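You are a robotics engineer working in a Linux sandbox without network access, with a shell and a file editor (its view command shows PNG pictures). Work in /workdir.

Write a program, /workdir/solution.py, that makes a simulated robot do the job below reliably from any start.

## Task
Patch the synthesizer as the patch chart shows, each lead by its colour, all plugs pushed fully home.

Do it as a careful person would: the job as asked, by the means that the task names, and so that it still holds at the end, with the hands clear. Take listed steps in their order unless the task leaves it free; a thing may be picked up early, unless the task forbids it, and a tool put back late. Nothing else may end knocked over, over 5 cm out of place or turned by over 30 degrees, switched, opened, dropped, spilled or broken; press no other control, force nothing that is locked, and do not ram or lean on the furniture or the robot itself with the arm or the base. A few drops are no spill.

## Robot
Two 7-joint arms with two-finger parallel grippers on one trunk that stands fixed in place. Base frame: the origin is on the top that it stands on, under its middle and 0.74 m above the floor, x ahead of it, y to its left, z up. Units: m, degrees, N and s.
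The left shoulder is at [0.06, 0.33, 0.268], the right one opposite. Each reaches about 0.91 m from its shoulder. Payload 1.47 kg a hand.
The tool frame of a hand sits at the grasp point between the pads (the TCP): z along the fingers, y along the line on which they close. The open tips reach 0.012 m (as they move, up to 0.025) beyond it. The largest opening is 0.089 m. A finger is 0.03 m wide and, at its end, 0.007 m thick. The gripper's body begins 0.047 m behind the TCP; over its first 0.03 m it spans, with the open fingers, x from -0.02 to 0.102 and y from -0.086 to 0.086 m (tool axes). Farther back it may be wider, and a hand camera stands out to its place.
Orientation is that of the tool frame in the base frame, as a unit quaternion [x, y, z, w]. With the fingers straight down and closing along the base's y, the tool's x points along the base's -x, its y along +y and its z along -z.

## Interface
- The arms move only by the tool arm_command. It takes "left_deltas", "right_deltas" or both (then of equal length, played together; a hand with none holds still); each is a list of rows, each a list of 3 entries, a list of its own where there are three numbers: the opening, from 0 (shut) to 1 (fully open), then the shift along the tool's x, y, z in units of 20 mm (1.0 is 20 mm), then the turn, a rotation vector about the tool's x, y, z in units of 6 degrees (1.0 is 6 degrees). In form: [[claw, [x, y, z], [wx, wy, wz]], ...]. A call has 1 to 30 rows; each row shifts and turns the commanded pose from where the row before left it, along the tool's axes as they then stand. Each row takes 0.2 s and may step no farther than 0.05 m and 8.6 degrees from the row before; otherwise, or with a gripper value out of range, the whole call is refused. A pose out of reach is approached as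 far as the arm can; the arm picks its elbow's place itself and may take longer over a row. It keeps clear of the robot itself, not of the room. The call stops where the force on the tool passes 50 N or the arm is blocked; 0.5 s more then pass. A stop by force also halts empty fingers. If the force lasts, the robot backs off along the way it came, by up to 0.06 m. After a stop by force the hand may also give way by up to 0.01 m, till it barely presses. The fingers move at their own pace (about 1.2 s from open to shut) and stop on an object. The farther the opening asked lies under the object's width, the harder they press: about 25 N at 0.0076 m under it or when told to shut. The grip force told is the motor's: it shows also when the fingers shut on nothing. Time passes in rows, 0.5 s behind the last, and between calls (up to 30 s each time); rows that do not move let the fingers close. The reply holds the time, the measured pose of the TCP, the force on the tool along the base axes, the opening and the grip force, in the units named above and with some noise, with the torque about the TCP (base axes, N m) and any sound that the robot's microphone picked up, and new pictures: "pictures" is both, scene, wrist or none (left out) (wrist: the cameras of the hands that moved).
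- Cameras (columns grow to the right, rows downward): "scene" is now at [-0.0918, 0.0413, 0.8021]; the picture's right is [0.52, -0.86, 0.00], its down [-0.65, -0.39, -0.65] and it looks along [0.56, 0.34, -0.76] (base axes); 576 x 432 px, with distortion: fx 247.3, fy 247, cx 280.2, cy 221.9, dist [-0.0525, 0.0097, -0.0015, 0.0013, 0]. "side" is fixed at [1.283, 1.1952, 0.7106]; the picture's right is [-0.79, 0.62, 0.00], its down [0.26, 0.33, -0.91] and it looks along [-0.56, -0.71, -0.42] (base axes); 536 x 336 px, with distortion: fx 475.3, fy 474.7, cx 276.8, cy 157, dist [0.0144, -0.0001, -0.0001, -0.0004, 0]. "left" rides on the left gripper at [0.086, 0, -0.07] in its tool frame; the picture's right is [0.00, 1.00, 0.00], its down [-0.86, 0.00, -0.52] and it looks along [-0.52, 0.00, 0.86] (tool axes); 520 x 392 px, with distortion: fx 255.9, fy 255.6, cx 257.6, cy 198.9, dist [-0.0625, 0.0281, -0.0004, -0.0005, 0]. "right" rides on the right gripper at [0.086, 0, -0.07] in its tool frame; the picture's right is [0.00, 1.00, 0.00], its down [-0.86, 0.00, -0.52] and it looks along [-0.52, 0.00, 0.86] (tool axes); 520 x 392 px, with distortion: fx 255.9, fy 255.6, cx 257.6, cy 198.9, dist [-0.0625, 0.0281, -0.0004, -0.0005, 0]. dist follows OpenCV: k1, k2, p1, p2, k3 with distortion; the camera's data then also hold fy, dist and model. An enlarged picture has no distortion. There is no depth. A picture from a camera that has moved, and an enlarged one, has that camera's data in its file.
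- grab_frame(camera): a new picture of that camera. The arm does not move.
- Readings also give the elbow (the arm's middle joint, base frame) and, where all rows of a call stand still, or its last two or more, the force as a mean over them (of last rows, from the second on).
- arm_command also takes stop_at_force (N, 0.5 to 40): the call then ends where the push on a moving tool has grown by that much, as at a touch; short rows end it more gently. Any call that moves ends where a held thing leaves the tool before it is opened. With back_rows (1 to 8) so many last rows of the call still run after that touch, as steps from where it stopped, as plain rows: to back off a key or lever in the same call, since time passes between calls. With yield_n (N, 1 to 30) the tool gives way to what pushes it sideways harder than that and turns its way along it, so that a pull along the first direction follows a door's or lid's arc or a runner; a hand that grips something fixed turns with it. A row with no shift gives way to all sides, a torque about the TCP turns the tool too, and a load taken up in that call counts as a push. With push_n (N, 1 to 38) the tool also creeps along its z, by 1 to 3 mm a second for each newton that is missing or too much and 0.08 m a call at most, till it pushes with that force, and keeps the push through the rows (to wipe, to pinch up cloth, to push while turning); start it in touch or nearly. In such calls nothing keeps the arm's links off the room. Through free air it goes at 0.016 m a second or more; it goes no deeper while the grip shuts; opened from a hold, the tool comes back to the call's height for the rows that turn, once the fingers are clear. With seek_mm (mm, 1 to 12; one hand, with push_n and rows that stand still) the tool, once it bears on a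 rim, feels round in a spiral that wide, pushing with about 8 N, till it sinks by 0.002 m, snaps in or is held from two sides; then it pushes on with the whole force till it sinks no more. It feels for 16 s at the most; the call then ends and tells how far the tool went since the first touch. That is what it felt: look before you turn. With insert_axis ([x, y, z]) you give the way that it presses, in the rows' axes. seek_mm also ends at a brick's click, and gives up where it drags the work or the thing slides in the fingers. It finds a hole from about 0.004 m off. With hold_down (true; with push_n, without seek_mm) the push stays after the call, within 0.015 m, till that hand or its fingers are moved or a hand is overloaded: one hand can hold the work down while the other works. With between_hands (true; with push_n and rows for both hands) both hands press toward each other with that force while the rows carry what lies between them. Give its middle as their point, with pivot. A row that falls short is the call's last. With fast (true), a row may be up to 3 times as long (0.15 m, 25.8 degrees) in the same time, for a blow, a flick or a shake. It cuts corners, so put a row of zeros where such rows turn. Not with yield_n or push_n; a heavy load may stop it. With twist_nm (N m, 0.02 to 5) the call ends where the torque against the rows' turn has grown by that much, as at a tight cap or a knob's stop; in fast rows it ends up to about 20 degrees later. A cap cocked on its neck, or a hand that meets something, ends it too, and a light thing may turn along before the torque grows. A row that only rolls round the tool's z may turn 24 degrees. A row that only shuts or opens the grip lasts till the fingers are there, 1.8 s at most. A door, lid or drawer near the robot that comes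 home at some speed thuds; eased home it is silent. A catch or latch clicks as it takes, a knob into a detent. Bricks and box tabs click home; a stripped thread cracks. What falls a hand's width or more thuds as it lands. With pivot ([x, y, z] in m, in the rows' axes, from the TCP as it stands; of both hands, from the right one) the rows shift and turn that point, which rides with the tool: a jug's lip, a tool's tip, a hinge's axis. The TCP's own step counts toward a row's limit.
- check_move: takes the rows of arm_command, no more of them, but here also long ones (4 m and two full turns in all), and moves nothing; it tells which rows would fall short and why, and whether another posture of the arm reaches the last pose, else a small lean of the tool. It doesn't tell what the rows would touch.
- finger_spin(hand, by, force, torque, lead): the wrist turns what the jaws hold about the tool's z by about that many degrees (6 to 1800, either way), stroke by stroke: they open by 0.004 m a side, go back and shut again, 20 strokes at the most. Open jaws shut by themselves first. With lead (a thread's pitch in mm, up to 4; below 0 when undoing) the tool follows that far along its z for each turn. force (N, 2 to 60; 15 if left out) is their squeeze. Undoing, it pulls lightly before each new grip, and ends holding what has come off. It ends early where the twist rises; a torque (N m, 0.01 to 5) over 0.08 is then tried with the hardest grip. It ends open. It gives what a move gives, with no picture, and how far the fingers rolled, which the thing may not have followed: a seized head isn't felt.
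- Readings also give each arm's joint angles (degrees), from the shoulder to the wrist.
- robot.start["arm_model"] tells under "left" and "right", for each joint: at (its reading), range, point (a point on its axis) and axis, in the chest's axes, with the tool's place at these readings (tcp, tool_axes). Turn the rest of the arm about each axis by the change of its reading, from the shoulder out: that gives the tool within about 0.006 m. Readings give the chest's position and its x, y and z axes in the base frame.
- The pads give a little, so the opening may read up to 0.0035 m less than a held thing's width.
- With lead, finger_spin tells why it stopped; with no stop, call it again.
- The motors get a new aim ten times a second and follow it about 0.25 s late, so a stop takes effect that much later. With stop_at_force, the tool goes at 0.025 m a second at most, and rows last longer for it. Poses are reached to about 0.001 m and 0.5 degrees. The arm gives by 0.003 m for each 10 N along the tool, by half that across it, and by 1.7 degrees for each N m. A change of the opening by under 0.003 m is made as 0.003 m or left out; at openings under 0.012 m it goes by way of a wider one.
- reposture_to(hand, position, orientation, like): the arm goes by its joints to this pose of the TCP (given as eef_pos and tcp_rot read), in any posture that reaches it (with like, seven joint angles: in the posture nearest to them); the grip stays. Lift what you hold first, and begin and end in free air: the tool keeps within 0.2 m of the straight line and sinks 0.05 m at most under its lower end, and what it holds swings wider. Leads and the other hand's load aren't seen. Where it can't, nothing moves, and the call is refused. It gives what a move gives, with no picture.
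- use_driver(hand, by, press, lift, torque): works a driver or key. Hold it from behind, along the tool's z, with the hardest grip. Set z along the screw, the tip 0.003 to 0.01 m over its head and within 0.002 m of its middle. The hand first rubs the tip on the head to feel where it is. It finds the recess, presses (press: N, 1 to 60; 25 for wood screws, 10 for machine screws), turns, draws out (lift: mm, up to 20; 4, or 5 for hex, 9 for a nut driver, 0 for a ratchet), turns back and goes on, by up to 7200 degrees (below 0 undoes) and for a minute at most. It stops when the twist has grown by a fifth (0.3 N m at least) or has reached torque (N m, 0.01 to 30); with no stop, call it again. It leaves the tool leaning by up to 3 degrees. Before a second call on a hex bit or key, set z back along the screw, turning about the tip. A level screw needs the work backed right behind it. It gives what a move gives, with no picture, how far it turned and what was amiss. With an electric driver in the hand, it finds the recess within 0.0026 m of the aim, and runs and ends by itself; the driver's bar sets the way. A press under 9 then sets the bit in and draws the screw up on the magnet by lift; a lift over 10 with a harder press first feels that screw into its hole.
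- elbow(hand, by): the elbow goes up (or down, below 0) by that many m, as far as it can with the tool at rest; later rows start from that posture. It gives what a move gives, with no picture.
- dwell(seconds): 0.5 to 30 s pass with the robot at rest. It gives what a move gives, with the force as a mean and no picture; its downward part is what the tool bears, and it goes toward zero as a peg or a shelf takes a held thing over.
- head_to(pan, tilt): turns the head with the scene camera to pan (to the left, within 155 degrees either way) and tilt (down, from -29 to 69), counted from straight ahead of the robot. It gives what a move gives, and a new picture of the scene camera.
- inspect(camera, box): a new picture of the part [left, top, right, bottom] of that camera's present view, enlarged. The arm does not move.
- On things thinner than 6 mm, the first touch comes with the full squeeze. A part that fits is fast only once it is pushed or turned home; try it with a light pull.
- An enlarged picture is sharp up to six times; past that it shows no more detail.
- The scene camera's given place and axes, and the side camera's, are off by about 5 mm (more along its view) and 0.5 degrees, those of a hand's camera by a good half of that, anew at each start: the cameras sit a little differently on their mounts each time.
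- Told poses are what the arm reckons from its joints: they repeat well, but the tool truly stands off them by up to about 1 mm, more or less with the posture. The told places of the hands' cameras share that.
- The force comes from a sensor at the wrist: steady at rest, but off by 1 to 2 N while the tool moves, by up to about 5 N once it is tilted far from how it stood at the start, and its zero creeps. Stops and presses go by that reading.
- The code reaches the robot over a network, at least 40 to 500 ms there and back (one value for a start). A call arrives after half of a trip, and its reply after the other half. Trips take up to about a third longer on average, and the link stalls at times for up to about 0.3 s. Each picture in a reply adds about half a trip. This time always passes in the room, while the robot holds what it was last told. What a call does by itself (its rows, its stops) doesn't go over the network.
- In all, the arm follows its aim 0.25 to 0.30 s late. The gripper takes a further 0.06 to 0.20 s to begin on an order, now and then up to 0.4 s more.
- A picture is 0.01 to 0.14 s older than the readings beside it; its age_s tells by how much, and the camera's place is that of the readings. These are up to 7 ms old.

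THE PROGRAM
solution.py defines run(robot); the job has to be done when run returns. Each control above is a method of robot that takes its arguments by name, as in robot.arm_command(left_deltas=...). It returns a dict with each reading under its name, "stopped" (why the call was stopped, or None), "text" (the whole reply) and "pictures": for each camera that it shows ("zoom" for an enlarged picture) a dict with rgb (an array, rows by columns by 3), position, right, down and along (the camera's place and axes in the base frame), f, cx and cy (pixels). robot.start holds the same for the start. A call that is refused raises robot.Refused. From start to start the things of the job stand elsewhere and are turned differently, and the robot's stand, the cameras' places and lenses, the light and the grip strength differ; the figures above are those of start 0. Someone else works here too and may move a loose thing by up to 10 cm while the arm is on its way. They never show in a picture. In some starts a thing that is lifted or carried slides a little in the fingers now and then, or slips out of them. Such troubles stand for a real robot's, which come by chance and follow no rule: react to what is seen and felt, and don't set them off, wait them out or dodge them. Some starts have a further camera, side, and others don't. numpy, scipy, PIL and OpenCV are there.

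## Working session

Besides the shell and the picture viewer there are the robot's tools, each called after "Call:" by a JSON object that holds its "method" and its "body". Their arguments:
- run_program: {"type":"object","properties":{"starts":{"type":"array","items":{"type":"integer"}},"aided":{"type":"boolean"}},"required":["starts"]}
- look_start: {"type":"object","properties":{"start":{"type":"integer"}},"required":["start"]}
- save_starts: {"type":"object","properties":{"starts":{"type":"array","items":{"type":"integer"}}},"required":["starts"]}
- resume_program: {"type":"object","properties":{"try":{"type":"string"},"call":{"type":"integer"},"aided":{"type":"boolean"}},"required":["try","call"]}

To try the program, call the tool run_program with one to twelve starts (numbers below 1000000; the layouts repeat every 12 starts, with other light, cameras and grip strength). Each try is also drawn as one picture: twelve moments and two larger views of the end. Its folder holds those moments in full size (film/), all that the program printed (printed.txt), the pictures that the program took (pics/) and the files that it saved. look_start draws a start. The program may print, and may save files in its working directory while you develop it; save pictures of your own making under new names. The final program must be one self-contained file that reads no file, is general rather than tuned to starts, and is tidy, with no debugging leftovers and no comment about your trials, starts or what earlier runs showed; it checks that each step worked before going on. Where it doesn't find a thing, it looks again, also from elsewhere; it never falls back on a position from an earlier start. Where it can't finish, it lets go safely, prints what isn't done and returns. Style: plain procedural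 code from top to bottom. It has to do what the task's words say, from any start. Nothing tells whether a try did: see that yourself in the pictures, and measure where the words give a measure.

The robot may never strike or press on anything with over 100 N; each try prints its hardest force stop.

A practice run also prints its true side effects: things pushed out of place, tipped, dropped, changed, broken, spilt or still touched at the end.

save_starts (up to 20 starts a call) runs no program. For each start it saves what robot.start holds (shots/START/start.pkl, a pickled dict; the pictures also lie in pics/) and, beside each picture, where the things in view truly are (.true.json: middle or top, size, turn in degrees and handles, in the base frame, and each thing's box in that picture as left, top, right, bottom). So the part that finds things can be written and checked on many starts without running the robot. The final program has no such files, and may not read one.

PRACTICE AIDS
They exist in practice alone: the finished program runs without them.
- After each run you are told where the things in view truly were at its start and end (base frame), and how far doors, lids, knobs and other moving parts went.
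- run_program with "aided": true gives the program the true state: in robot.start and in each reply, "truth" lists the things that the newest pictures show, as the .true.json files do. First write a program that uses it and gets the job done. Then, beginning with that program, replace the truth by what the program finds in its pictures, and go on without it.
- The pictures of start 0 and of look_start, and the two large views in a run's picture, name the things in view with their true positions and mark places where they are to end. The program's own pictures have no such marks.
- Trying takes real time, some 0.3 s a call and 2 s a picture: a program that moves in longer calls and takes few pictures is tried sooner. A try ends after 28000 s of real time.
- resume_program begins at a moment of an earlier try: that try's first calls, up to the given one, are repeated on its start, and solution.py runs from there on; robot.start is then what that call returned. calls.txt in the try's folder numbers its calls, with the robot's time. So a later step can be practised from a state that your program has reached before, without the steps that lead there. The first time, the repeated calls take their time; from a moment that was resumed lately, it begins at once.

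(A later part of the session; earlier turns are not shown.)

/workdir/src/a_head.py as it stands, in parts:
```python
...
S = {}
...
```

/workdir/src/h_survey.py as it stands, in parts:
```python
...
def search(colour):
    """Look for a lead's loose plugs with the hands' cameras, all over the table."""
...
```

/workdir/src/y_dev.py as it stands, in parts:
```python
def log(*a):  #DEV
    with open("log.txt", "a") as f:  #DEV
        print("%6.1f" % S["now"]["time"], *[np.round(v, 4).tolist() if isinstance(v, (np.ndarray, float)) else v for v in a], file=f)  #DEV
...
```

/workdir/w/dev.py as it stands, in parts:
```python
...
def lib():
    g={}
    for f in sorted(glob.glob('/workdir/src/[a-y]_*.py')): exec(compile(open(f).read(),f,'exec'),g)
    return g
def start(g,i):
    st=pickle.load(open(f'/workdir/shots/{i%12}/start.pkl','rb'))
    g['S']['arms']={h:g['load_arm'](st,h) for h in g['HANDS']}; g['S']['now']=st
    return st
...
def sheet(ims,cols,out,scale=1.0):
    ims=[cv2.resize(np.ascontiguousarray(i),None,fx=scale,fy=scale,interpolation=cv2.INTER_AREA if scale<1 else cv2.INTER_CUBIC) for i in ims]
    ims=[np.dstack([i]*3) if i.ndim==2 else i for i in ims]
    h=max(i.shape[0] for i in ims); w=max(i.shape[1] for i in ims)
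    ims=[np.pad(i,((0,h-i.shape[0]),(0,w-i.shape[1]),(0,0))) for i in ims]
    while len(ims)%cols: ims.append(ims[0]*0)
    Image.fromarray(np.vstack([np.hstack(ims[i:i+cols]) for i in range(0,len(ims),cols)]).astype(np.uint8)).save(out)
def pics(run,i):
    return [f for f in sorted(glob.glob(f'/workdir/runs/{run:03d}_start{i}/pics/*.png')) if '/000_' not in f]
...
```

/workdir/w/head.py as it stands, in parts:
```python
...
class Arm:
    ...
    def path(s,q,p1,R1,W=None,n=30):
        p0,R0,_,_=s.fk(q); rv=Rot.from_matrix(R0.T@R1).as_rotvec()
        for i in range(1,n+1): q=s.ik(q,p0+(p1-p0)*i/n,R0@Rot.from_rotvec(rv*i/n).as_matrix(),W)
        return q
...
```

View /workdir/w/a.png

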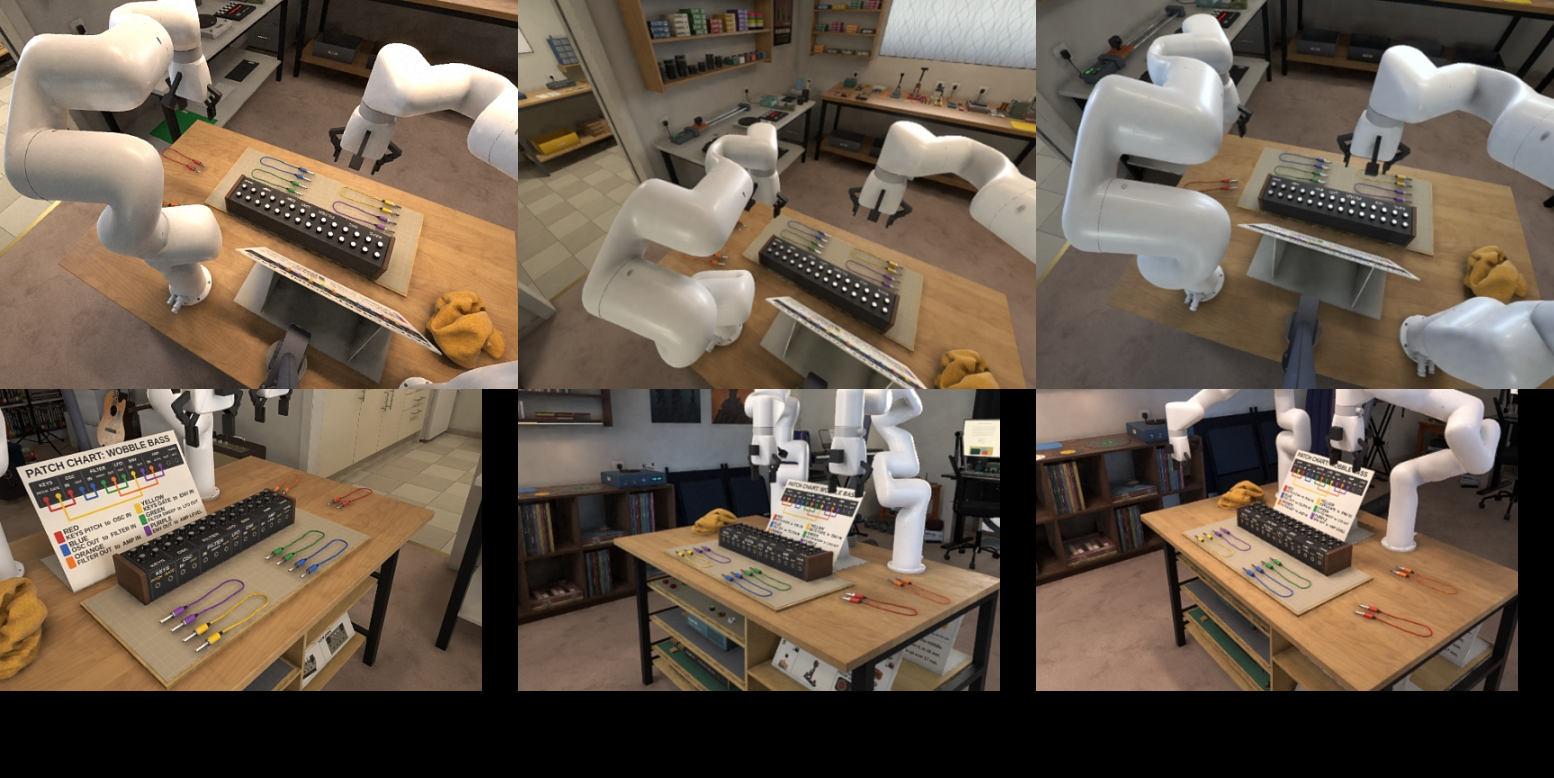

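```bash
cd /workdir && for s in 118 114 113 109; do echo == $s; grep -B14 "SETBACK the fingers do not" runs/015_start$s/log.txt | grep "aim\|rest\|SETBACK\|arm L\|arm R\|inspect" | head -18 | cut -c1-190; done
```

```text
== 118
 133.3    #110 arm L [0.5571, 0.0528, 0.1479] [46, 24, -20, 99, 10, 57, -68] F [-0.2, 0.0, 0.0] 0.0264  
 133.3    #112 inspect left pic 30
 134.7    #113 arm L [0.5918, 0.0532, 0.0846] [42, 35, -18, 94, 12, 52, -70] F [0.0, 0.1, 0.5] 0.0264  
 134.7    #115 inspect left pic 32
 134.7 aim [0.5901, 0.0577, 0.018] -90.5851 pitch 1.1392 1.0 crowded
 134.7 rest [0.5901, 0.0566, 0.0194] -90.3978 pitch 2.0287 1.0
 136.2    #116 arm L [0.5895, 0.0524, 0.0704] [43, 36, -19, 94, 15, 51, -71] F [-0.2, 0.5, 0.0] 0.0264  
 137.1    #117 arm L [0.5899, 0.0512, 0.0714] [43, 36, -19, 95, 14, 51, -71] F [-0.2, 0.3, -0.2] 0.0264  
 139.3    #118 arm L [0.5903, 0.0515, 0.047] [43, 38, -18, 95, 14, 47, -71] F [-0.4, 0.6, 1.3] 0.0264 stopped in row 3 (left hand): the force on the tool changed by as much as was asked; the
 139.3 SETBACK the fingers do not get down to the green plug
 152.2    #128 arm R [0.557, 0.0528, 0.1478] [49, 35, -16, 81, 10, 64, 122] F [0.0, 0.2, 0.4] 0.0269  
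 152.2    #130 inspect right pic 40
 153.8    #131 arm R [0.5909, 0.0544, 0.0826] [46, 46, -15, 74, 12, 60, 119] F [0.0, -0.1, -0.1] 0.0269  
 153.8    #133 inspect right pic 42
 153.8 aim [0.5898, 0.058, 0.0188] -90.8812 pitch -0.6066 1.0 crowded
 153.8 rest [0.5898, 0.0577, 0.0191] -90.7239 pitch -0.5414 1.0
 155.3    #134 arm R [0.5898, 0.0528, 0.0715] [46, 46, -15, 76, 12, 58, 120] F [0.3, 0.1, 0.4] 0.0269  
 157.2    #135 arm R [0.5903, 0.0547, 0.0459] [46, 48, -14, 77, 13, 55, 119] F [-0.6, 2.0, 5.4] 0.0269  
== 114
1117.8    #962 arm L [0.5682, 0.555, 0.1481] [99, -47, -105, 100, -48, 71, 20] F [-0.5, -0.7, 0.0] 0.0268  
1117.8    #964 inspect left pic 222
1119.2    #965 arm L [0.5615, 0.5883, 0.0838] [100, -53, -112, 100, -54, 66, 16] F [-0.8, -0.8, -0.2] 0.0268  
1119.2    #967 inspect left pic 224
1119.2 aim [0.5538, 0.5873, 0.0074] 11.9395 pitch 7.1486 1.0 crowded
1119.2 rest [0.5546, 0.5874, 0.0086] 12.1786 pitch 7.7275 1.0
1120.9    #968 arm L [0.5602, 0.5883, 0.0601] [100, -54, -114, 101, -56, 63, 18] F [-0.6, -0.5, -0.2] 0.0268  
1122.9    #969 arm L [0.5602, 0.5894, 0.0384] [101, -56, -116, 101, -58, 61, 19] F [-0.2, -0.7, 1.1] 0.0264 stopped in row 3 (left hand): the force on the tool changed by as much as was aske
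1122.9 SETBACK the fingers do not get down to the red plug
1162.3    #1000 arm L [0.5577, 0.5708, 0.1471] [99, -41, -111, 101, -42, 67, -19] F [-0.5, -0.2, 0.2] 0.0268  
1162.3    #1002 inspect left pic 239
1163.9    #1003 arm L [0.5761, 0.601, 0.083] [105, -50, -118, 96, -49, 64, -22] F [-0.4, -0.4, 0.2] 0.0268  
1163.9    #1005 inspect left pic 241
1163.9 aim [0.5681, 0.6055, 0.0059] -19.3489 pitch 0.9605 0.8148 crowded
1163.9 rest [0.5691, 0.605, 0.0073] -19.0652 pitch 1.785 0.8148
1165.6    #1006 arm L [0.5748, 0.6032, 0.0603] [106, -52, -120, 96, -50, 61, -17] F [-0.3, -0.1, 0.0] 0.0268  
1166.5    #1007 arm L [0.5747, 0.6033, 0.0594] [106, -52, -121, 96, -50, 61, -17] F [-0.8, -0.2, -0.2] 0.0268  
1168.4    #1008 arm L [0.5745, 0.6026, 0.0384] [106, -54, -122, 97, -52, 59, -16] F [-0.2, -0.4, 1.5] 0.0268 stopped in row 3 (left hand): the force on the tool changed by as much as was ask
== 113
1118.6    #957 arm L [0.4297, 0.6114, 0.1477] [-144, -18, 104, 124, 22, 53, 21] F [0.6, 0.4, 0.5] 0.0269  ['stops so far: 1, the hardest at 182 N']
1118.6    #959 inspect left pic 255
1120.2    #960 arm L [0.4629, 0.6096, 0.0833] [-158, -30, 119, 121, 35, 48, 14] F [0.6, 0.2, 0.4] 0.0269  ['stops so far: 1, the hardest at 182 N']
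1120.2    #962 inspect left pic 257
1120.2 aim [0.4608, 0.6005, 0.0064] 73.368 pitch -0.3387 1.0 crowded
1120.2 rest [0.4609, 0.601, 0.007] 72.8997 pitch 0.0432 1.0
1122.0    #963 arm L [0.4624, 0.6069, 0.0596] [-160, -32, 122, 121, 38, 46, 11] F [0.5, 0.5, 0.6] 0.0269  ['stops so far: 1, the hardest at 182 N']
1123.9    #964 arm L [0.4625, 0.6063, 0.0385] [-161, -34, 125, 122, 41, 43, 9] F [0.6, 0.7, 1.5] 0.0269 stopped in row 4 (left hand): the force on the tool changed by as much as was asked; t
1123.9 SETBACK the fingers do not get down to the red plug
1192.4    #1010 arm L [0.2978, 0.5534, 0.148] [-146, 63, 112, 147, -57, 79, 109] F [0.6, 0.5, 0.6] 0.0269  ['stops so far: 1, the hardest at 182 N']
1192.4    #1012 inspect left pic 277
1193.9    #1013 arm L [0.2615, 0.5459, 0.0831] [-154, 65, 104, 156, -67, 73, 108] F [0.4, 0.4, 0.4] 0.0269  ['stops so far: 1, the hardest at 182 N']
1193.9    #1015 inspect left pic 279
1193.9 aim [0.2638, 0.5362, 0.0073] 106.3667 pitch 0.3434 1.0 crowded
1193.9 rest [0.2636, 0.5357, 0.0071] 106.62 pitch -0.349 1.0
1195.8    #1016 arm L [0.2619, 0.5408, 0.0604] [-152, 65, 99, 158, -72, 70, 110] F [0.4, 0.4, 0.3] 0.0269  ['stops so far: 1, the hardest at 182 N']
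1196.6    #1017 arm L [0.2621, 0.5414, 0.059] [-152, 65, 98, 157, -72, 70, 110] F [0.5, 0.7, 0.3] 0.0269  ['stops so far: 1, the hardest at 182 N']
1198.6    #1018 arm L [0.2625, 0.5415, 0.0339] [-149, 64, 92, 157, -77, 67, 112] F [0.5, 0.5, 0.4] 0.0269 stopped in row 3 (left hand): the force on the tool changed by as much as was asked;
== 109
1794.0    #1376 arm L [0.2542, 0.3742, 0.1474] [50, -28, -46, 149, 154, -53, -57] F [0.2, 0.6, 0.5] 0.0264  ['stops so far: 1, the hardest at 50 N']
1794.0    #1378 inspect left pic 374
1795.5    #1379 arm L [0.2157, 0.3737, 0.0839] [48, -27, -48, 162, 149, -41, -55] F [0.3, 0.7, 0.8] 0.0264  ['stops so far: 1, the hardest at 50 N']
1795.5    #1381 inspect left pic 376
1795.5 aim [0.216, 0.3651, 0.0081] 96.5651 pitch 1.3162 1.0 crowded
1795.5 rest [0.2159, 0.3644, 0.007] 97.4885 pitch 0.0124 1.0
1797.2    #1382 arm L [0.2159, 0.3701, 0.0598] [51, -21, -52, 163, 149, -34, -55] F [-0.2, 0.8, 0.5] 0.0264  ['stops so far: 1, the hardest at 50 N']
1798.0    #1383 arm L [0.2159, 0.3701, 0.0598] [51, -21, -52, 163, 149, -34, -55] F [0.0, 0.8, 0.3] 0.0264  ['stops so far: 1, the hardest at 50 N']
1798.9    #1384 arm L [0.2151, 0.3698, 0.0588] [51, -20, -51, 163, 149, -33, -54] F [-0.1, 1.2, 0.4] 0.0264  ['stops so far: 1, the hardest at 50 N']
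1800.9    #1385 arm L [0.2146, 0.3691, 0.0345] [58, -13, -59, 163, 151, -26, -57] F [-0.2, 0.5, 0.3] 0.0264 stopped in row 3 (left hand): the force on the tool changed by as much as was aske
1800.9 SETBACK the fingers do not get down to the orange plug
2070.1    #1558 arm L [0.2581, 0.3704, 0.1477] [50, -26, -46, 149, 155, -52, -61] F [0.0, 0.8, 0.7] 0.0267  ['stops so far: 1, the hardest at 50 N']
2070.1    #1560 inspect left pic 444
2071.5    #1561 arm L [0.2207, 0.3726, 0.0828] [48, -25, -48, 161, 150, -40, -61] F [0.3, 0.7, 0.6] 0.0267  ['stops so far: 1, the hardest at 50 N']
2071.5    #1563 inspect left pic 446
2071.5 aim [0.22, 0.3637, 0.0084] 90.986 pitch 1.5178 1.0 crowded
2071.5 rest [0.2199, 0.3625, 0.007] 91.4384 pitch -0.0234 1.0
2073.2    #1564 arm L [0.2202, 0.3685, 0.0597] [52, -19, -52, 162, 150, -33, -62] F [0.6, 0.8, -0.1] 0.0267  ['stops so far: 1, the hardest at 50 N']
```

```bash
cd /workdir && python3 - <<'E'
import sys; sys.path.insert(0,'w')
from dev import *
ims=[np.array(Image.open(pics(15,s)[k]).convert('RGB')) for s,k in ((118,31),(118,32),(114,223),(114,224),(113,257),(113,279),(109,376),(114,241))]
sheet(ims,4,'w/a.png',0.75)
E
```

```text
(no output)
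```

View /workdir/w/a.png

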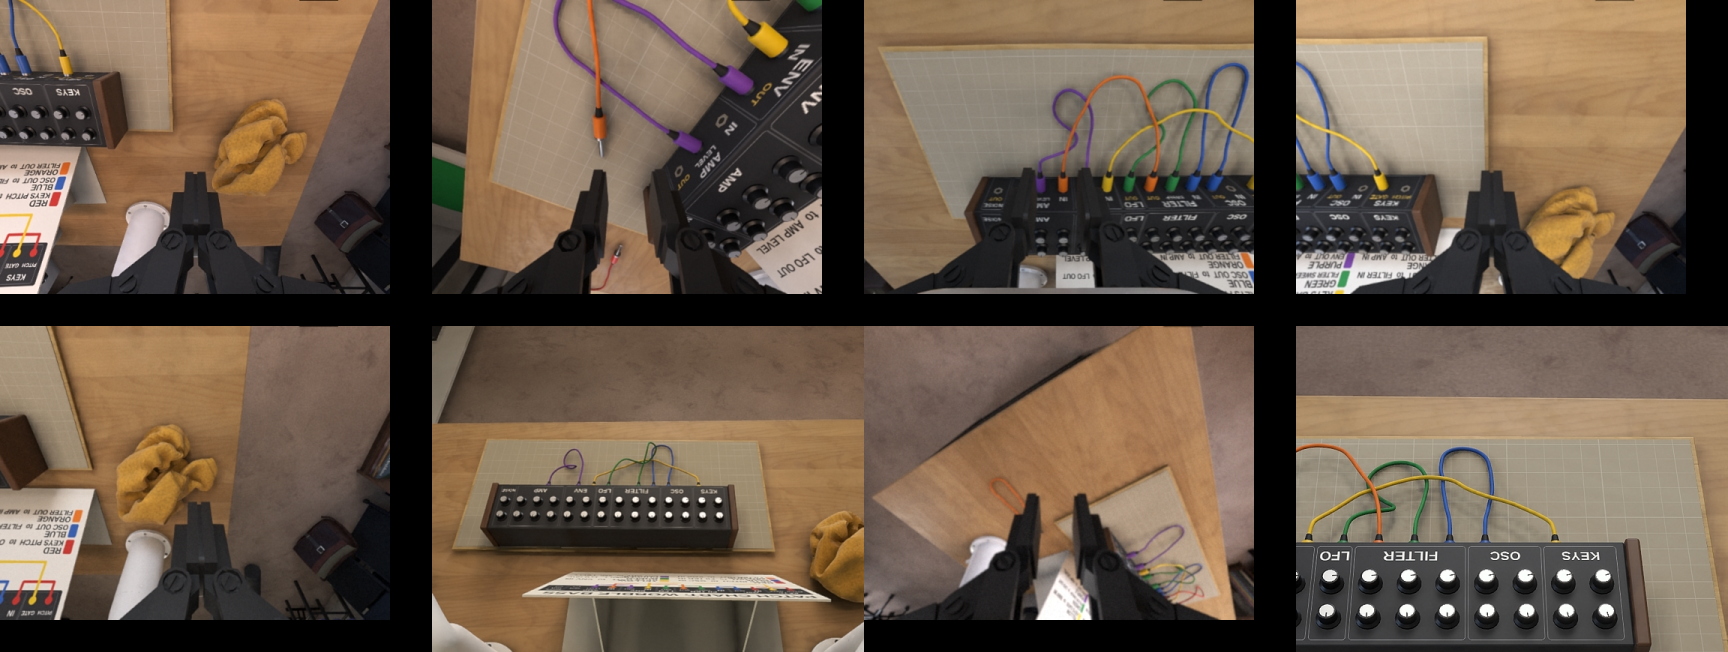

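```bash
cd /workdir && ls runs/015_start118/pics | sed -n '30,36p' | tr '\n' ' '; cat >> w/dev.py <<'E'
def pics(run,i):
    import os
    fs=[f for f in glob.glob(f'/workdir/runs/{run:03d}_start{i}/pics/*.png') if '/000_' not in f]
    return sorted(fs,key=lambda f:int(os.path.basename(f).split('_')[0]))
E
cat > w/sp.py <<'E'
import sys; sys.path.insert(0,'/workdir/w')
from dev import *
run=int(sys.argv[1]); ims=[]
for a in sys.argv[4:]:
    s,k=a.split(':'); ims.append(np.array(Image.open(pics(run,int(s))[int(k)]).convert('RGB')))
sheet(ims,int(sys.argv[2]),'/workdir/w/a.png',float(sys.argv[3]))
E
python3 w/sp.py 15 4 0.7 118:31 118:32 114:223 114:224 113:257 113:279 109:376 114:241
```

```text
030_zoom.png 031_left.json 031_left.png 032_right.json 032_right.png 036_left.json 036_left.png 
```

View /workdir/w/a.png

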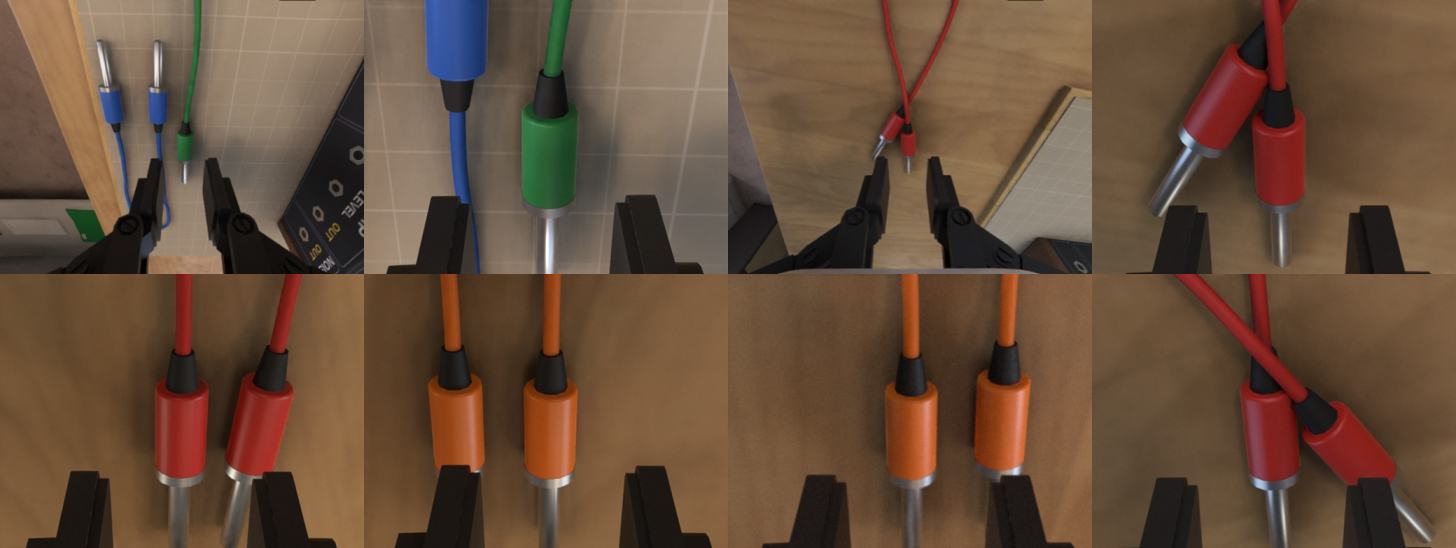

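```bash
cd /workdir && python3 w/rep.py 15 108,111,109 | grep -v "^ *[0-9]* \(gre\|blu\|pur\)" | sed 's/!SET the left arm finds no way.*/!NOWAY/; s/!SET the fingers do not get down.*/!NODOWN/' | cut -c1-150 | awk '{k=$2" "$NF; if (k==p) next; p=k; print}'
```

```text
== 108
 558 ora l6 z6.1 p1/1.0 h(-5.2 20.1 -0.9) !NOWAY
 640 yel r8 z19.3 p1/0.3 h(-6.3 20.0 0.5) h(-4.7 20.0 0.3) H7.5(-0.2 -0.0) snap-0.1 pk19 seat0.2
 739 yel r1 z21.4 p7/5.6 h(-5.1 21.2 -5.7) h(-4.9 21.1 -5.5) H8.2(0.4 0.2) snap-1.7 pk21 seat-0.3
 818 red l0 z6.9 p1/1.1 h(-5.0 20.6 -0.7) !NOWAY
 856 ora l6 z5.9 p0/1.0 h(-5.2 20.6 -0.3) !NOWAY
 962 red l0 z6.7 p4/4.4 h(-4.3 20.2 -4.4) !NOWAY
1588 ora l6 z6.4 p0 CR/0.8 h(-4.9 22.9 -0.8) !NOWAY
1651 red l0 z8.3 p8/7.9 h(-4.9 20.7 -7.7) !NOWAY
1745 ora l6 z6.4 p1 CR/1.3 h(-4.9 23.9 -0.8) !NOWAY
1840 ora l6 z6.0 p1 CR/1.1 h(-4.9 23.7 -0.5) h(-4.4 23.7 -0.8) H6.3(-0.2 -0.3) snap1.8 pk23 seat1.4
1938 ora l10 z16.8 p1/3.1 h(-3.9 20.1 -3.5) h(-3.5 20.1 -3.6) H7.5(0.4 -0.2) snap0.7 pk21 seat-0.0
2043 red l0 z8.2 p8/8.0 h(-4.4 21.1 -7.9) !NOWAY
2336 red l2 z6.8 p2/1.8 h(-4.3 19.9 -1.6) h(-4.6 19.9 -0.6) H7.5(-0.0 -0.1) snap0.1 pk13 seat-0.6
2427 red l0 z11.7 p1 CR/-1.3 !SET the red plug is not seen clearly
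2443 red l0 z16.5 p-1/1.1 h(-5.2 20.3 -1.1) !SET the left arm did not get there !SYN MOVED (array([ 0.35000497, -0.23420866,  0.        ]), -35.0) (ar
2479 red r0 !SET the red plug is not where it was seen
2490 red l0 !SET a place is out of the left arm's reach
2563 red r0 !SET the red plug is not where it was seen
2633 red r0 z34.4 p0 CR !SET the red plug is not seen clearly
2705 red r0 z36.7 p-6 CR h(-7.8 20.3 22.8) !SET the red lead has caught or slipped
== 111
 633 yel r8 z18.9 p-0/-0.4 h(-5.0 19.6 0.6) h(-5.1 19.6 0.7) H8.1(-0.3 0.8) snap-1.0 pk11 seat-0.7
 738 yel r1 z18.9 p6/6.9 h(-5.2 20.4 -6.3) h(-5.2 20.4 -6.9) H6.3(-0.3 0.2) snap-1.1 pk23 seat-0.8
 834 ora l6 z6.2 p-0/0.3 h(-5.2 19.8 -0.5) h(-5.1 19.8 -0.0) H7.6(0.6 0.3) snap0.4 pk15 seat1.0
 944 ora l10 z18.1 p-0/0.2 h(-5.7 20.7 0.1) h(-5.5 20.7 0.7) H7.2(0.1 0.2) snap-0.2 pk16 seat0.1
1035 red l0 z7.1 p1/0.2 h(-5.4 20.2 0.4) !NOWAY
1105 red l0 z6.8 p3/3.7 h(-5.7 20.8 -3.0) h(-5.8 20.8 -3.3) H7.1(0.1 -0.0) snap0.1 pk11 seat-0.2
1204 red l2 z31.1 p7 CR !SET the red plug is not in the fingers
1227 red r2 z23.2 p6 CR/8.3 !SET the red plug is not seen clearly
1310 red l2 z21.0 p9 CR/8.2 h(-3.9 21.8 -7.7) !SET the red lead has caught or slipped !SYN MOVED (array([ 0.46215937, -0.10794252,  0.        ]), -7.0
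1342 red l2 !SET the red plug is not where it was seen
1357 red r2 z19.7 p15 CR/13.0 !NODOWN
2011 red r2 z26.4 p14 CR !SET the red plug is not in the fingers
2100 red l2 z21.2 p10 CR/9.5 h(-1.9 22.0 -1.6) !SET the red lead has caught or slipped
2193 red r2 !SET the red plug is not where it was seen
3168 red r2 z26.7 p14 CR !SET the red plug is not seen clearly
== 109
 588 ora l6 z8.4 p1/-0.1 h(-5.1 20.3 0.2) !NOWAY
 679 yel r8 z18.2 p-1/-0.2 h(-5.0 19.4 0.8) h(-4.6 19.4 0.5) H7.7(0.0 0.1) snap-0.6 pk20 seat0.2
 780 yel r1 z21.0 p4/3.0 h(-5.9 19.9 -3.1) h(-5.7 19.9 -3.9) H6.4(0.3 0.1) snap-1.3 pk14 seat-0.8
 861 red l2 z6.5 p0/0.5 h(-5.0 19.7 -0.1) h(-4.7 19.7 0.8) H6.2(0.2 0.3) snap-0.5 pk18 seat0.1
 962 red r0 z17.2 p-2/-0.3 h(-5.4 20.2 0.4) h(-6.1 20.2 0.7) H7.5(0.6 0.1) snap0.7 pk14 seat0.9
1039 ora l6 z7.9 p1 CR/-0.1 h(-5.3 23.0 -0.1) !NOWAY
1788 ora l6 z8.1 p1 CR/0.0 !NODOWN
1866 ora l6 z7.3 p1 CR/0.1 h(-5.4 24.0 0.2) !NOWAY
2064 ora l6 z8.4 p2 CR/-0.0 !NODOWN
2141 ora l6 z7.6 p1 CR/0.3 h(-4.8 23.9 0.3) !NOWAY
2339 ora l6 z7.7 p1 CR/0.4 !NODOWN
2417 ora l6 z9.1 p2 CR/-0.1 h(-4.9 23.8 0.2) !NOWAY
2615 ora l6 z8.7 p1 CR/-0.2 !NODOWN
2693 ora l6 z8.7 p1 CR/-0.2 h(-4.6 23.1 -0.3) !NOWAY
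2789 ora l6 z9.4 p2 CR/-0.1 !NODOWN
2867 ora l6 z9.0 p2 CR/-0.2 h(-5.8 23.2 0.7) h(-6.0 23.2 0.9) H7.1(0.2 0.1) snap-1.0 pk14 seat-0.1
2967 ora l10 z20.8 p2/0.3 h(-5.0 21.0 -0.7) h(-4.8 21.0 -0.1) H6.9(-0.5 0.5) snap-1.4 pk23 seat-0.5 seat-0.7 seat-0.5 seat-0.8 seat-1.0 seat-0.8 seat-
```

```bash
cd /workdir && awk '$1+0>=2425 && $1+0<=2470' runs/015_start108/log.txt | grep -v "loose\|case\|grab_frame\|panel" | cut -c1-200 | head -34; echo; grep -B3 "SETBACK the left arm finds" runs/015_start1{08,11,14,16}/log.txt | grep "arm L\|rep L" | awk '!(NR%1)' | sed 's/runs.015_start//; s/F \[.*//' | cut -c1-110 | sort -u -k6,8 | head -12
```

```text
2427.4    #1855 rep R [0.4196, -0.4606, 0.3] [46, -35, -51, 122, -26, 81, 4] F [-1.1, -1.2, -0.1] 0.0  
2427.4    #1857 inspect scene pic 549
2427.4    #1858 inspect scene pic 550
2427.4    #1859 inspect scene pic 551
2427.4 JOB red left 0 0.0 0.0 [0.5674, 0.104, 0.013] None
2427.4 swing left 0.0235 1
2433.9    #1862 rep L [0.5456, 0.0758, 0.1489] [58, 23, -35, 105, 15, 56, 168] F [-0.8, -0.1, 0.1] 0.0204  
2435.3    #1863 arm L [0.5455, 0.0757, 0.1489] [58, 23, -35, 105, 15, 56, 168] F [-0.8, 0.0, 0.1] 0.0263  
2435.3    #1865 inspect left pic 555
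2437.0    #1866 arm L [0.5679, 0.1081, 0.0832] [54, 30, -34, 106, 22, 49, 171] F [-0.2, 0.0, 0.0] 0.0263  
2437.0    #1868 inspect left pic 557
2437.0 aim [0.574, 0.1078, 0.0117] 158.3016 pitch 1.3221 0.2778 crowded
2437.0 rest [0.5835, 0.1108, 0.007] 162.5576 pitch -1.2556 0.2963
2437.0 SETBACK the red plug is not seen clearly
2439.1    #1869 arm L [0.5665, 0.1087, 0.1694] [56, 23, -38, 102, 16, 60, 175] F [-0.6, -0.1, -0.2] 0.0263  
2439.1 swing left 0.0672 1
2443.2    #1870 rep L [0.4194, 0.4602, 0.3] [47, -35, -52, 122, -27, 82, 5] F [-0.4, 0.0, -0.2] 0.0263  
2443.2    #1872 inspect scene pic 559
2443.2    #1873 inspect scene pic 560
2443.2    #1874 inspect scene pic 561
2443.2 JOB red left 0 0.0 0.0 [0.5774, 0.1188, 0.013] None
2443.2 swing left 0.0231 1
2449.2    #1877 rep L [0.58, 0.1543, 0.1486] [70, 35, -62, 103, 35, 63, 162] F [-0.4, 0.3, 0.0] 0.0263  
2450.0    #1878 arm L [0.5798, 0.1546, 0.1486] [70, 35, -62, 103, 35, 63, 162] F [-0.5, 0.4, -0.2] 0.0263  
2450.0    #1880 inspect left pic 565
2451.7    #1881 arm L [0.5748, 0.1196, 0.082] [68, 41, -54, 104, 39, 57, 158] F [-0.2, -0.1, -0.2] 0.0263  
2451.7    #1883 inspect left pic 567
2451.7 aim [0.5798, 0.1191, 0.0165] 161.9776 pitch -0.8098 1.0 
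2451.7 rest [0.5781, 0.1195, 0.0192] 161.9235 pitch 1.1057 1.0
2453.3    #1884 arm L [0.573, 0.1217, 0.0699] [68, 41, -53, 105, 41, 54, 157] F [0.2, -0.4, -0.1] 0.0263  
2454.1    #1885 arm L [0.5732, 0.1203, 0.0689] [68, 41, -53, 105, 41, 54, 157] F [0.0, -0.1, -0.2] 0.0263  
2455.0    #1886 arm L [0.5729, 0.1212, 0.07] [68, 41, -53, 105, 41, 54, 157] F [-0.5, -0.2, -0.1] 0.0263  
2456.9    #1887 arm L [0.5725, 0.1212, 0.0399] [66, 44, -50, 105, 43, 51, 156] F [-3.1, 0.5, 4.2] 0.0269  
2458.3    #1888 arm L [0.5727, 0.1216, 0.0395] [66, 44, -50, 105, 43, 51, 156] F [-1.5, 0.4, 2.8] 0.0137  

108/log.txt-1766.3    #1344 arm L [0.2125, 0.4787, 0.22] [34, -42, -49, 141, 147, -72, -79] 
108/log.txt-1609.3    #1243 arm L [0.2369, 0.4851, 0.2196] [96, 60, -147, 156, 28, 80, 30] 
114/log.txt-1015.5    #893 arm L [0.542, 0.5556, 0.2202] [96, -28, -109, 101, -28, 71, -15] 
111/log.txt-1062.0    #843 rep L [0.4727, 0.5695, 0.4601] [96, -13, -114, 69, -12, 104, -24] 
108/log.txt-1670.1    #1283 arm L [0.5282, 0.579, 0.2198] [98, -22, -117, 102, -21, 67, -53] 
108/log.txt-1509.2    #1181 arm L [0.5299, 0.5796, 0.221] [98, -22, -117, 102, -21, 68, -48] 
108/log.txt-1448.6    #1141 arm L [0.5307, 0.5797, 0.2196] [99, -22, -119, 102, -20, 67, -46] 
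108/log.txt-1386.7    #1102 arm L [0.5323, 0.5797, 0.2208] [97, -24, -115, 101, -24, 69, -40] 
108/log.txt-2120.6    #1627 arm L [0.5443, 0.5842, 0.2199] [98, -29, -113, 98, -28, 70, -25] 
108/log.txt-1327.1    #1062 rep L [0.5543, 0.586, 0.4595] [97, -18, -108, 72, -20, 86, -14] 
108/log.txt-2061.1    #1586 arm L [0.5214, 0.5861, 0.2198] [86, -37, -98, 102, -38, 74, -48] 
108/log.txt-2179.3    #1668 arm L [0.5481, 0.5869, 0.2202] [99, -31, -113, 96, -29, 71, -24] 
```

```bash
cd /workdir && awk '$1+0>=1200 && $1+0<=1340' runs/015_start111/log.txt | grep "inspect left\|inspect right\|SETB\|JOB\|aim\|held\|stopped" | cut -c1-160 | head -24; awk '$1+0>=2425 && $1+0<=2445' runs/015_start108/log.txt | grep "inspect\|grab" | cut -c1-60
```

```text
1204.2 JOB red left 2 0.0 0.0 [0.5506, 0.1063, 0.013] None
1210.8    #954 inspect left pic 206
1212.8    #957 inspect left pic 208
1212.8 aim [0.5431, 0.1051, 0.0311] -41.2678 pitch 6.6221 0.8889 crowded
1220.3 SETBACK the red plug is not in the fingers
1227.3 JOB red right 2 0.0 0.0 [0.5384, 0.109, 0.013] None
1234.5    #976 inspect right pic 216
1236.5    #979 inspect right pic 218
1236.5 aim [0.5403, 0.1082, 0.0232] -51.0626 pitch 6.4182 0.5741 crowded
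1236.5 SETBACK the red plug is not seen clearly
1309.5 JOB red left 2 0.0 -1.0 [0.5454, 0.1227, 0.013] None
1314.1    #1027 inspect left pic 238
1316.0    #1030 inspect left pic 240
1316.0 aim [0.5393, 0.1086, 0.021] -50.9235 pitch 8.6226 0.7778 crowded
1327.7    #1036 inspect left pic 241
1327.7 held [-3.9083, 0.0, 21.8187] -7.7145 0.7692 0.9246 was [-4.9411, -0.0, 21.83] -8.5976
1331.7    #1037 arm L [0.5405, 0.1068, 0.0999] [46, 22, -23, 112, 10, 47, -32] F [-1.4, 1.5, -2.7] 0.0147 stopped in row 2 (left hand): the force on the tool ch
1331.7 SETBACK the red lead has caught or slipped
2427.4    #1856 grab_frame scene pic 548
2427.4    #1857 inspect scene pic 549
2427.4    #1858 inspect scene pic 550
2427.4    #1859 inspect scene pic 551
2427.4    #1860 grab_frame left pic 552
2427.4    #1861 grab_frame right pic 553
2435.3    #1864 grab_frame left pic 554
2435.3    #1865 inspect left pic 555
2437.0    #1867 grab_frame left pic 556
2437.0    #1868 inspect left pic 557
2443.2    #1871 grab_frame scene pic 558
2443.2    #1872 inspect scene pic 559
2443.2    #1873 inspect scene pic 560
2443.2    #1874 inspect scene pic 561
2443.2    #1875 grab_frame left pic 562
2443.2    #1876 grab_frame right pic 563
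```

```bash
cd /workdir && awk '$1+0>=2458 && $1+0<=2480' runs/015_start108/log.txt | grep "arm\|rep\|swing" | cut -c1-230 | head; python3 w/sp.py 15 4 0.8 108:549 108:554 108:556 108:566 111:205 111:207 111:208 111:241
```

```text
2458.3    #1888 arm L [0.5727, 0.1216, 0.0395] [66, 44, -50, 105, 43, 51, 156] F [-1.5, 0.4, 2.8] 0.0137  
2463.7    #1890 arm L [0.5703, 0.1213, 0.1514] [72, 35, -60, 101, 33, 64, 161] F [-4.2, 0.8, -4.3] 0.0137  
2463.7 swing left 0.0075 2
2465.2    #1891 rep L [0.5434, -0.049, 0.134] [60, 36, -33, 87, 32, 63, 162] F [-0.3, 1.7, -0.4] 0.0137  
2468.3    #1892 rep L [0.5222, -0.1148, 0.1491] [49, 39, -8, 73, 5, 68, 43] F [2.9, 9.4, -5.9] 0.014  
2468.3 SETBACK the left arm did not get there
2473.1    #1893 arm L [0.5184, -0.1251, 0.0635] [49, 45, -6, 78, 6, 57, 42] F [0.0, -0.6, 1.0] 0.0137 stopped in row 18 (left hand): the force on the tool changed by as much as was asked; the commanded pose now lies on the row's l
2474.3    #1894 arm L [0.5182, -0.1254, 0.0635] [49, 45, -6, 78, 6, 57, 42] F [-0.4, 0.6, 0.8] 0.0204  
2475.6    #1895 arm L [0.5186, -0.1252, 0.0921] [49, 43, -6, 77, 6, 60, 42] F [-0.4, 0.4, -0.5] 0.0204  
2476.9    #1896 arm L [0.5196, -0.1257, 0.1734] [49, 39, -6, 70, 5, 70, 43] F [-0.4, -0.3, 0.2] 0.0207  
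```

View /workdir/w/a.png

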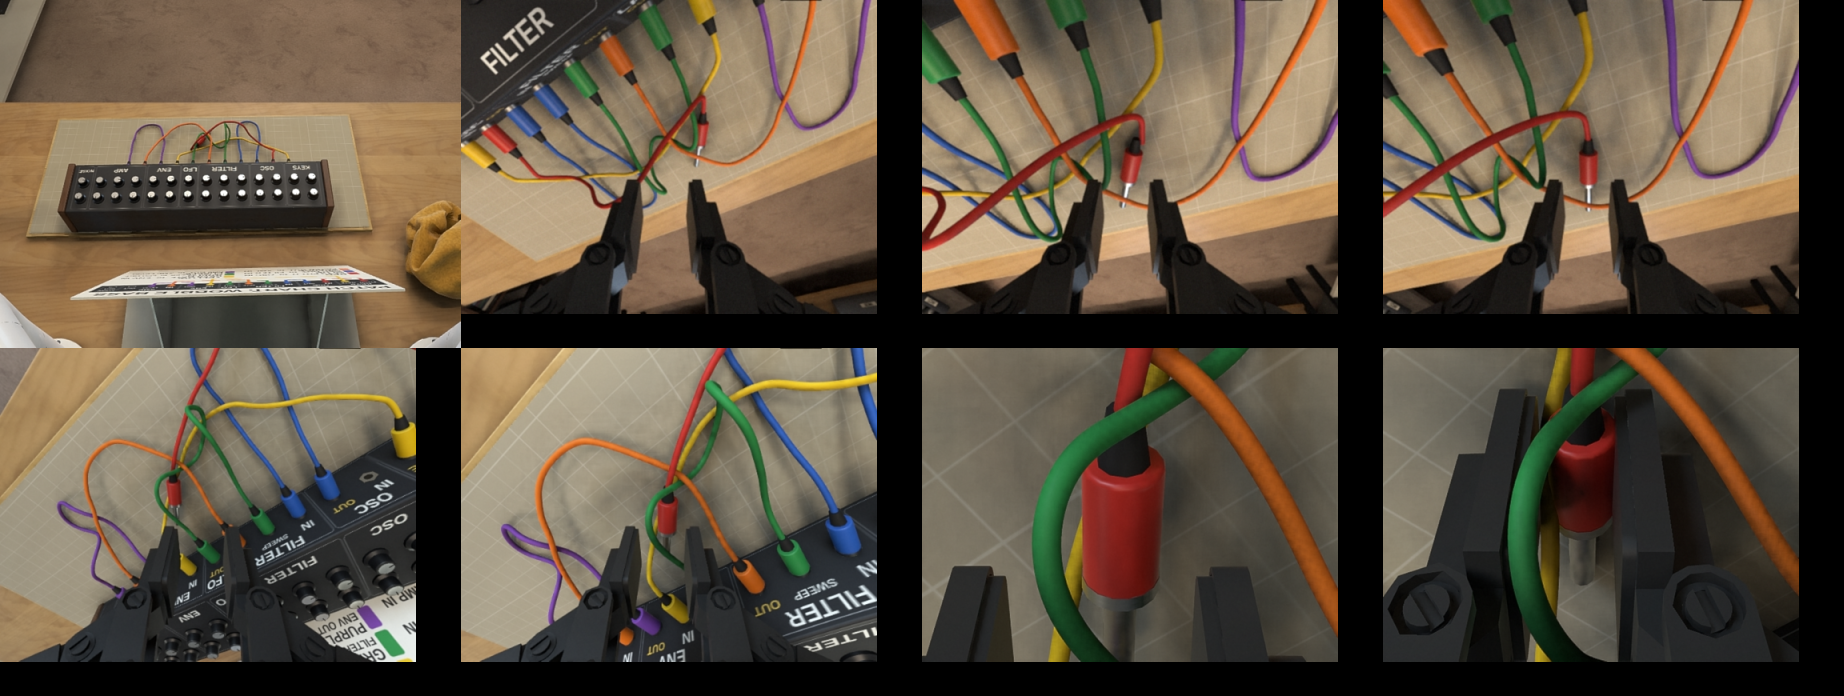

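```bash
cd /workdir && cat > w/t30.py <<'E'
import sys,re; sys.path.insert(0,'w')
from dev import *
g=lib(); S=g['S']; g['log']=lambda *a:None
num=lambda s:[float(v) for v in re.findall(r'-?\d+\.?\d*(?:e-?\d+)?',s)]
seen=set()
for s in (108,109,111,114,116):
    start(g,0); L=open(f'runs/015_start{s}/log.txt').read().split('\n')
    c=num([l for l in L if ' chart ' in l][0].split('chart')[1])[1:4]
    S['chart']=(np.array(c),np.array([0,0.42,0]),np.array([0.135,0,-0.267]))
    S['now']=dict(S['now']); S['now']['right_joint angles']=[46,-34,-51,122,-26,81,4]
    for i,l in enumerate(L):
        if 'finds no way' in l:
            prev=[x for x in L[i-4:i] if ' L [' in x]
            if not prev: continue
            n=num(prev[-1].split(' L ')[1]); p=np.array(n[:3]); q=np.array(n[3:10])
            key=(s,round(p[0],1),round(p[2],1),round(q[4]/50))
            if key in seen: continue
            seen.add(key)
            t=g['leaning_posture']('left',np.r_[p[:2],0.46],0.0)
            print(s,p,q,'->',np.round(t),L[i-1].split('swing')[-1])
E
python3 w/t30.py
```

```text
108 [0.2381 0.4906 0.2206] [ 102.   55. -151.  155.   23.   77.   35.] -> [ 42. -58. -29. 107. -30. 123.   8.]  left 0.035 1
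108 [0.2067 0.4815 0.2202] [ 30. -41. -47. 141. 148. -71. -87.] -> [ 42. -63. -25. 109. -29. 127.  11.]  left 0.0411 1
108 [0.4927 0.5735 0.4597] [ 99. -27. -99.  62. -28. 110. -10.] -> [ 100.  -26. -102.   63.  -27.  109.  -13.]  left 0.0677 1
108 [0.5584 0.5717 0.22  ] [  99.  -35. -109.   95.  -34.   75.  -17.] -> [ 34.  21. -80.  73.  25.  87. -40.]  left 0.0386 1
108 [0.5966 0.6438 0.459 ] [  96.  -15. -116.   80.  -18.   63.  -18.] -> [ 100.  -13. -121.   81.  -16.   63.  -21.]  left 0.0677 1
108 [0.5456 0.632  0.4592] [  98.  -23. -109.   67.  -25.   88.  -17.] -> [ 100.  -21. -113.   68.  -23.   88.  -19.]  left 0.0677 1
108 [0.5323 0.5797 0.2208] [  97.  -24. -115.  101.  -24.   69.  -40.] -> [ 42.  12. -81.  79.  14.  84. -37.]  left 0.0563 1
108 [0.2369 0.4851 0.2196] [  96.   60. -147.  156.   28.   80.   30.] -> [ 42. -58. -29. 108. -29. 123.   9.]  left 0.0354 1
108 [0.5214 0.5861 0.2198] [ 86. -37. -98. 102. -38.  74. -48.] -> [ 42.   5. -76.  81.   6.  82. -33.]  left 0.0563 1
109 [0.231  0.3884 0.2194] [ 44. -39. -37. 145. 155. -69. -50.] -> [ 50. -59. -21. 113. -21. 123.  27.]  left 0.0814 1
109 [0.2513 0.3686 0.2196] [ 55. -38. -41. 143. 153. -69. -67.] -> [ 50. -55. -21. 113. -20. 119.  28.]  left 0.0884 1
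111 [0.4727 0.5695 0.4601] [  96.  -13. -114.   69.  -12.  104.  -24.] -> [ 100.  -11. -120.   70.  -10.  104.  -23.]  left 0.0753 1
114 [0.4994 0.558  0.46  ] [100. -29. -95.  62. -31. 111.  -7.] -> [100. -30. -94.  63. -32. 111.  -8.]  left 0.0769 1
114 [0.542  0.5556 0.2202] [  96.  -28. -109.  101.  -28.   71.  -15.] -> [ 42.   7. -74.  80.   9.  83. -31.]  left 0.0703 1
114 [0.5535 0.6042 0.4594] [  98.  -21. -108.   70.  -24.   87.  -15.] -> [ 100.  -19. -112.   70.  -21.   87.  -17.]  left 0.0784 1
116 [0.4167 0.5815 0.2204] [  69.   18. -109.  123.   19.   64.   19.] -> [ 50. -12. -73.  81. -12. 103. -25.]  left 0.0678 1
```

```bash
cd /workdir && cat > w/t31.py <<'E'
import sys,re; sys.path.insert(0,'w')
from dev import *
g=lib(); S=g['S']; g['log']=lambda *a:None
num=lambda s:[float(v) for v in re.findall(r'-?\d+\.?\d*(?:e-?\d+)?',s)]
start(g,0)
def meas(h,a,b):
    P=[g['forward'](h,a+(b-a)*s)[:2] for s in np.linspace(0,1,21)]
    p=np.array([x[0] for x in P]); d=p[-1]-p[0]
    t=np.clip((p-p[0])@d/max(d@d,1e-9),0,1)
    dev=np.linalg.norm(p-p[0]-t[:,None]*d,axis=1).max(); sink=min(p[0,2],p[-1,2])-p[:,2].min()
    tilt=max(np.degrees(np.arccos(np.clip(x[1][:,2]@P[0][1][:,2],-1,1))) for x in P)
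    return dev,sink,tilt
acc=[]
for s in range(108,120):
    last={}; tl=0
    for l in open(f'runs/015_start{s}/log.txt'):
        m=re.search(r'(rep|arm) ([LR]) (.*)',l)
        if m and '#' in l:
            n=num(m.group(3)); q=np.array(n[3:10]); h={'L':'left','R':'right'}[m.group(2)]; t=float(l[:6])
            if m.group(1)=='rep' and h in last and 'stopped' not in l: acc.append((*meas(h,last[h],q),np.abs(q-last[h]).max(),t-tl,s,t))
            last[h]=q; tl=t
acc=np.array(acc); print(len(acc),np.percentile(acc[:,:4],[50,90,99,100],axis=0))
print(acc[np.argsort(-acc[:,0])[:6]]); print(acc[np.argsort(-acc[:,1])[:6]])
for a,b in [([102,55,-151,155,23,77,35],[42,-58,-29,107,-30,123,8]),([30,-41,-47,141,148,-71,-87],[42,-63,-25,109,-29,127,11]),([99,-35,-109,95,-34,75,-17],[34,21,-80,73,25,87,-40]),([97,-24,-115,101,-24,69,-40],[42,12,-81,79,14,84,-37]),([96,-28,-109,101,-28,71,-15],[42,7,-74,80,9,83,-31]),([69,18,-109,123,19,64,19],[50,-12,-73,81,-12,103,-25])]:
    print(np.round(meas('left',np.array(a,float),np.array(b,float)),3))
E
python3 w/t31.py
```

```text
4367 [[  0.0271   0.       3.5172  54.    ]
 [  0.068    0.0046  16.9096  90.    ]
 [  0.2238   0.009   70.72   179.    ]
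 [  0.5331   0.1103 131.4135 185.    ]]
[[  0.5331   0.      94.9252 159.       5.1    110.     920.5   ]
 [  0.4366   0.1103 131.4135 166.       4.9    110.     783.8   ]
 [  0.4217   0.0655  93.3316 134.       4.3    110.     933.2   ]
 [  0.2805   0.0007  36.6108 136.       5.8    110.     709.5   ]
 [  0.2748   0.0015  55.4236 136.       4.3    110.     701.1   ]
 [  0.2696   0.0523  55.4615 142.       3.8    110.     696.8   ]]
[[   0.4366    0.1103  131.4135  166.        4.9     110.      783.8   ]
 [   0.1429    0.1058   63.0653   84.        2.9     108.     1590.4   ]
 [   0.141     0.1021   63.694    83.        5.4     108.      563.3   ]
 [   0.1394    0.1019   62.9639   83.        4.6     108.      860.9   ]
 [   0.4217    0.0655   93.3316  134.        4.3     110.      933.2   ]
 [   0.0818    0.0562   35.6187  112.        4.      111.      830.5   ]]
[ 0.105  0.062 50.534]
[ 0.344  0.    98.115]
[ 0.068  0.    17.371]
[ 0.039  0.    14.405]
[ 0.038  0.    15.01 ]
[0.044 0.    5.758]
```

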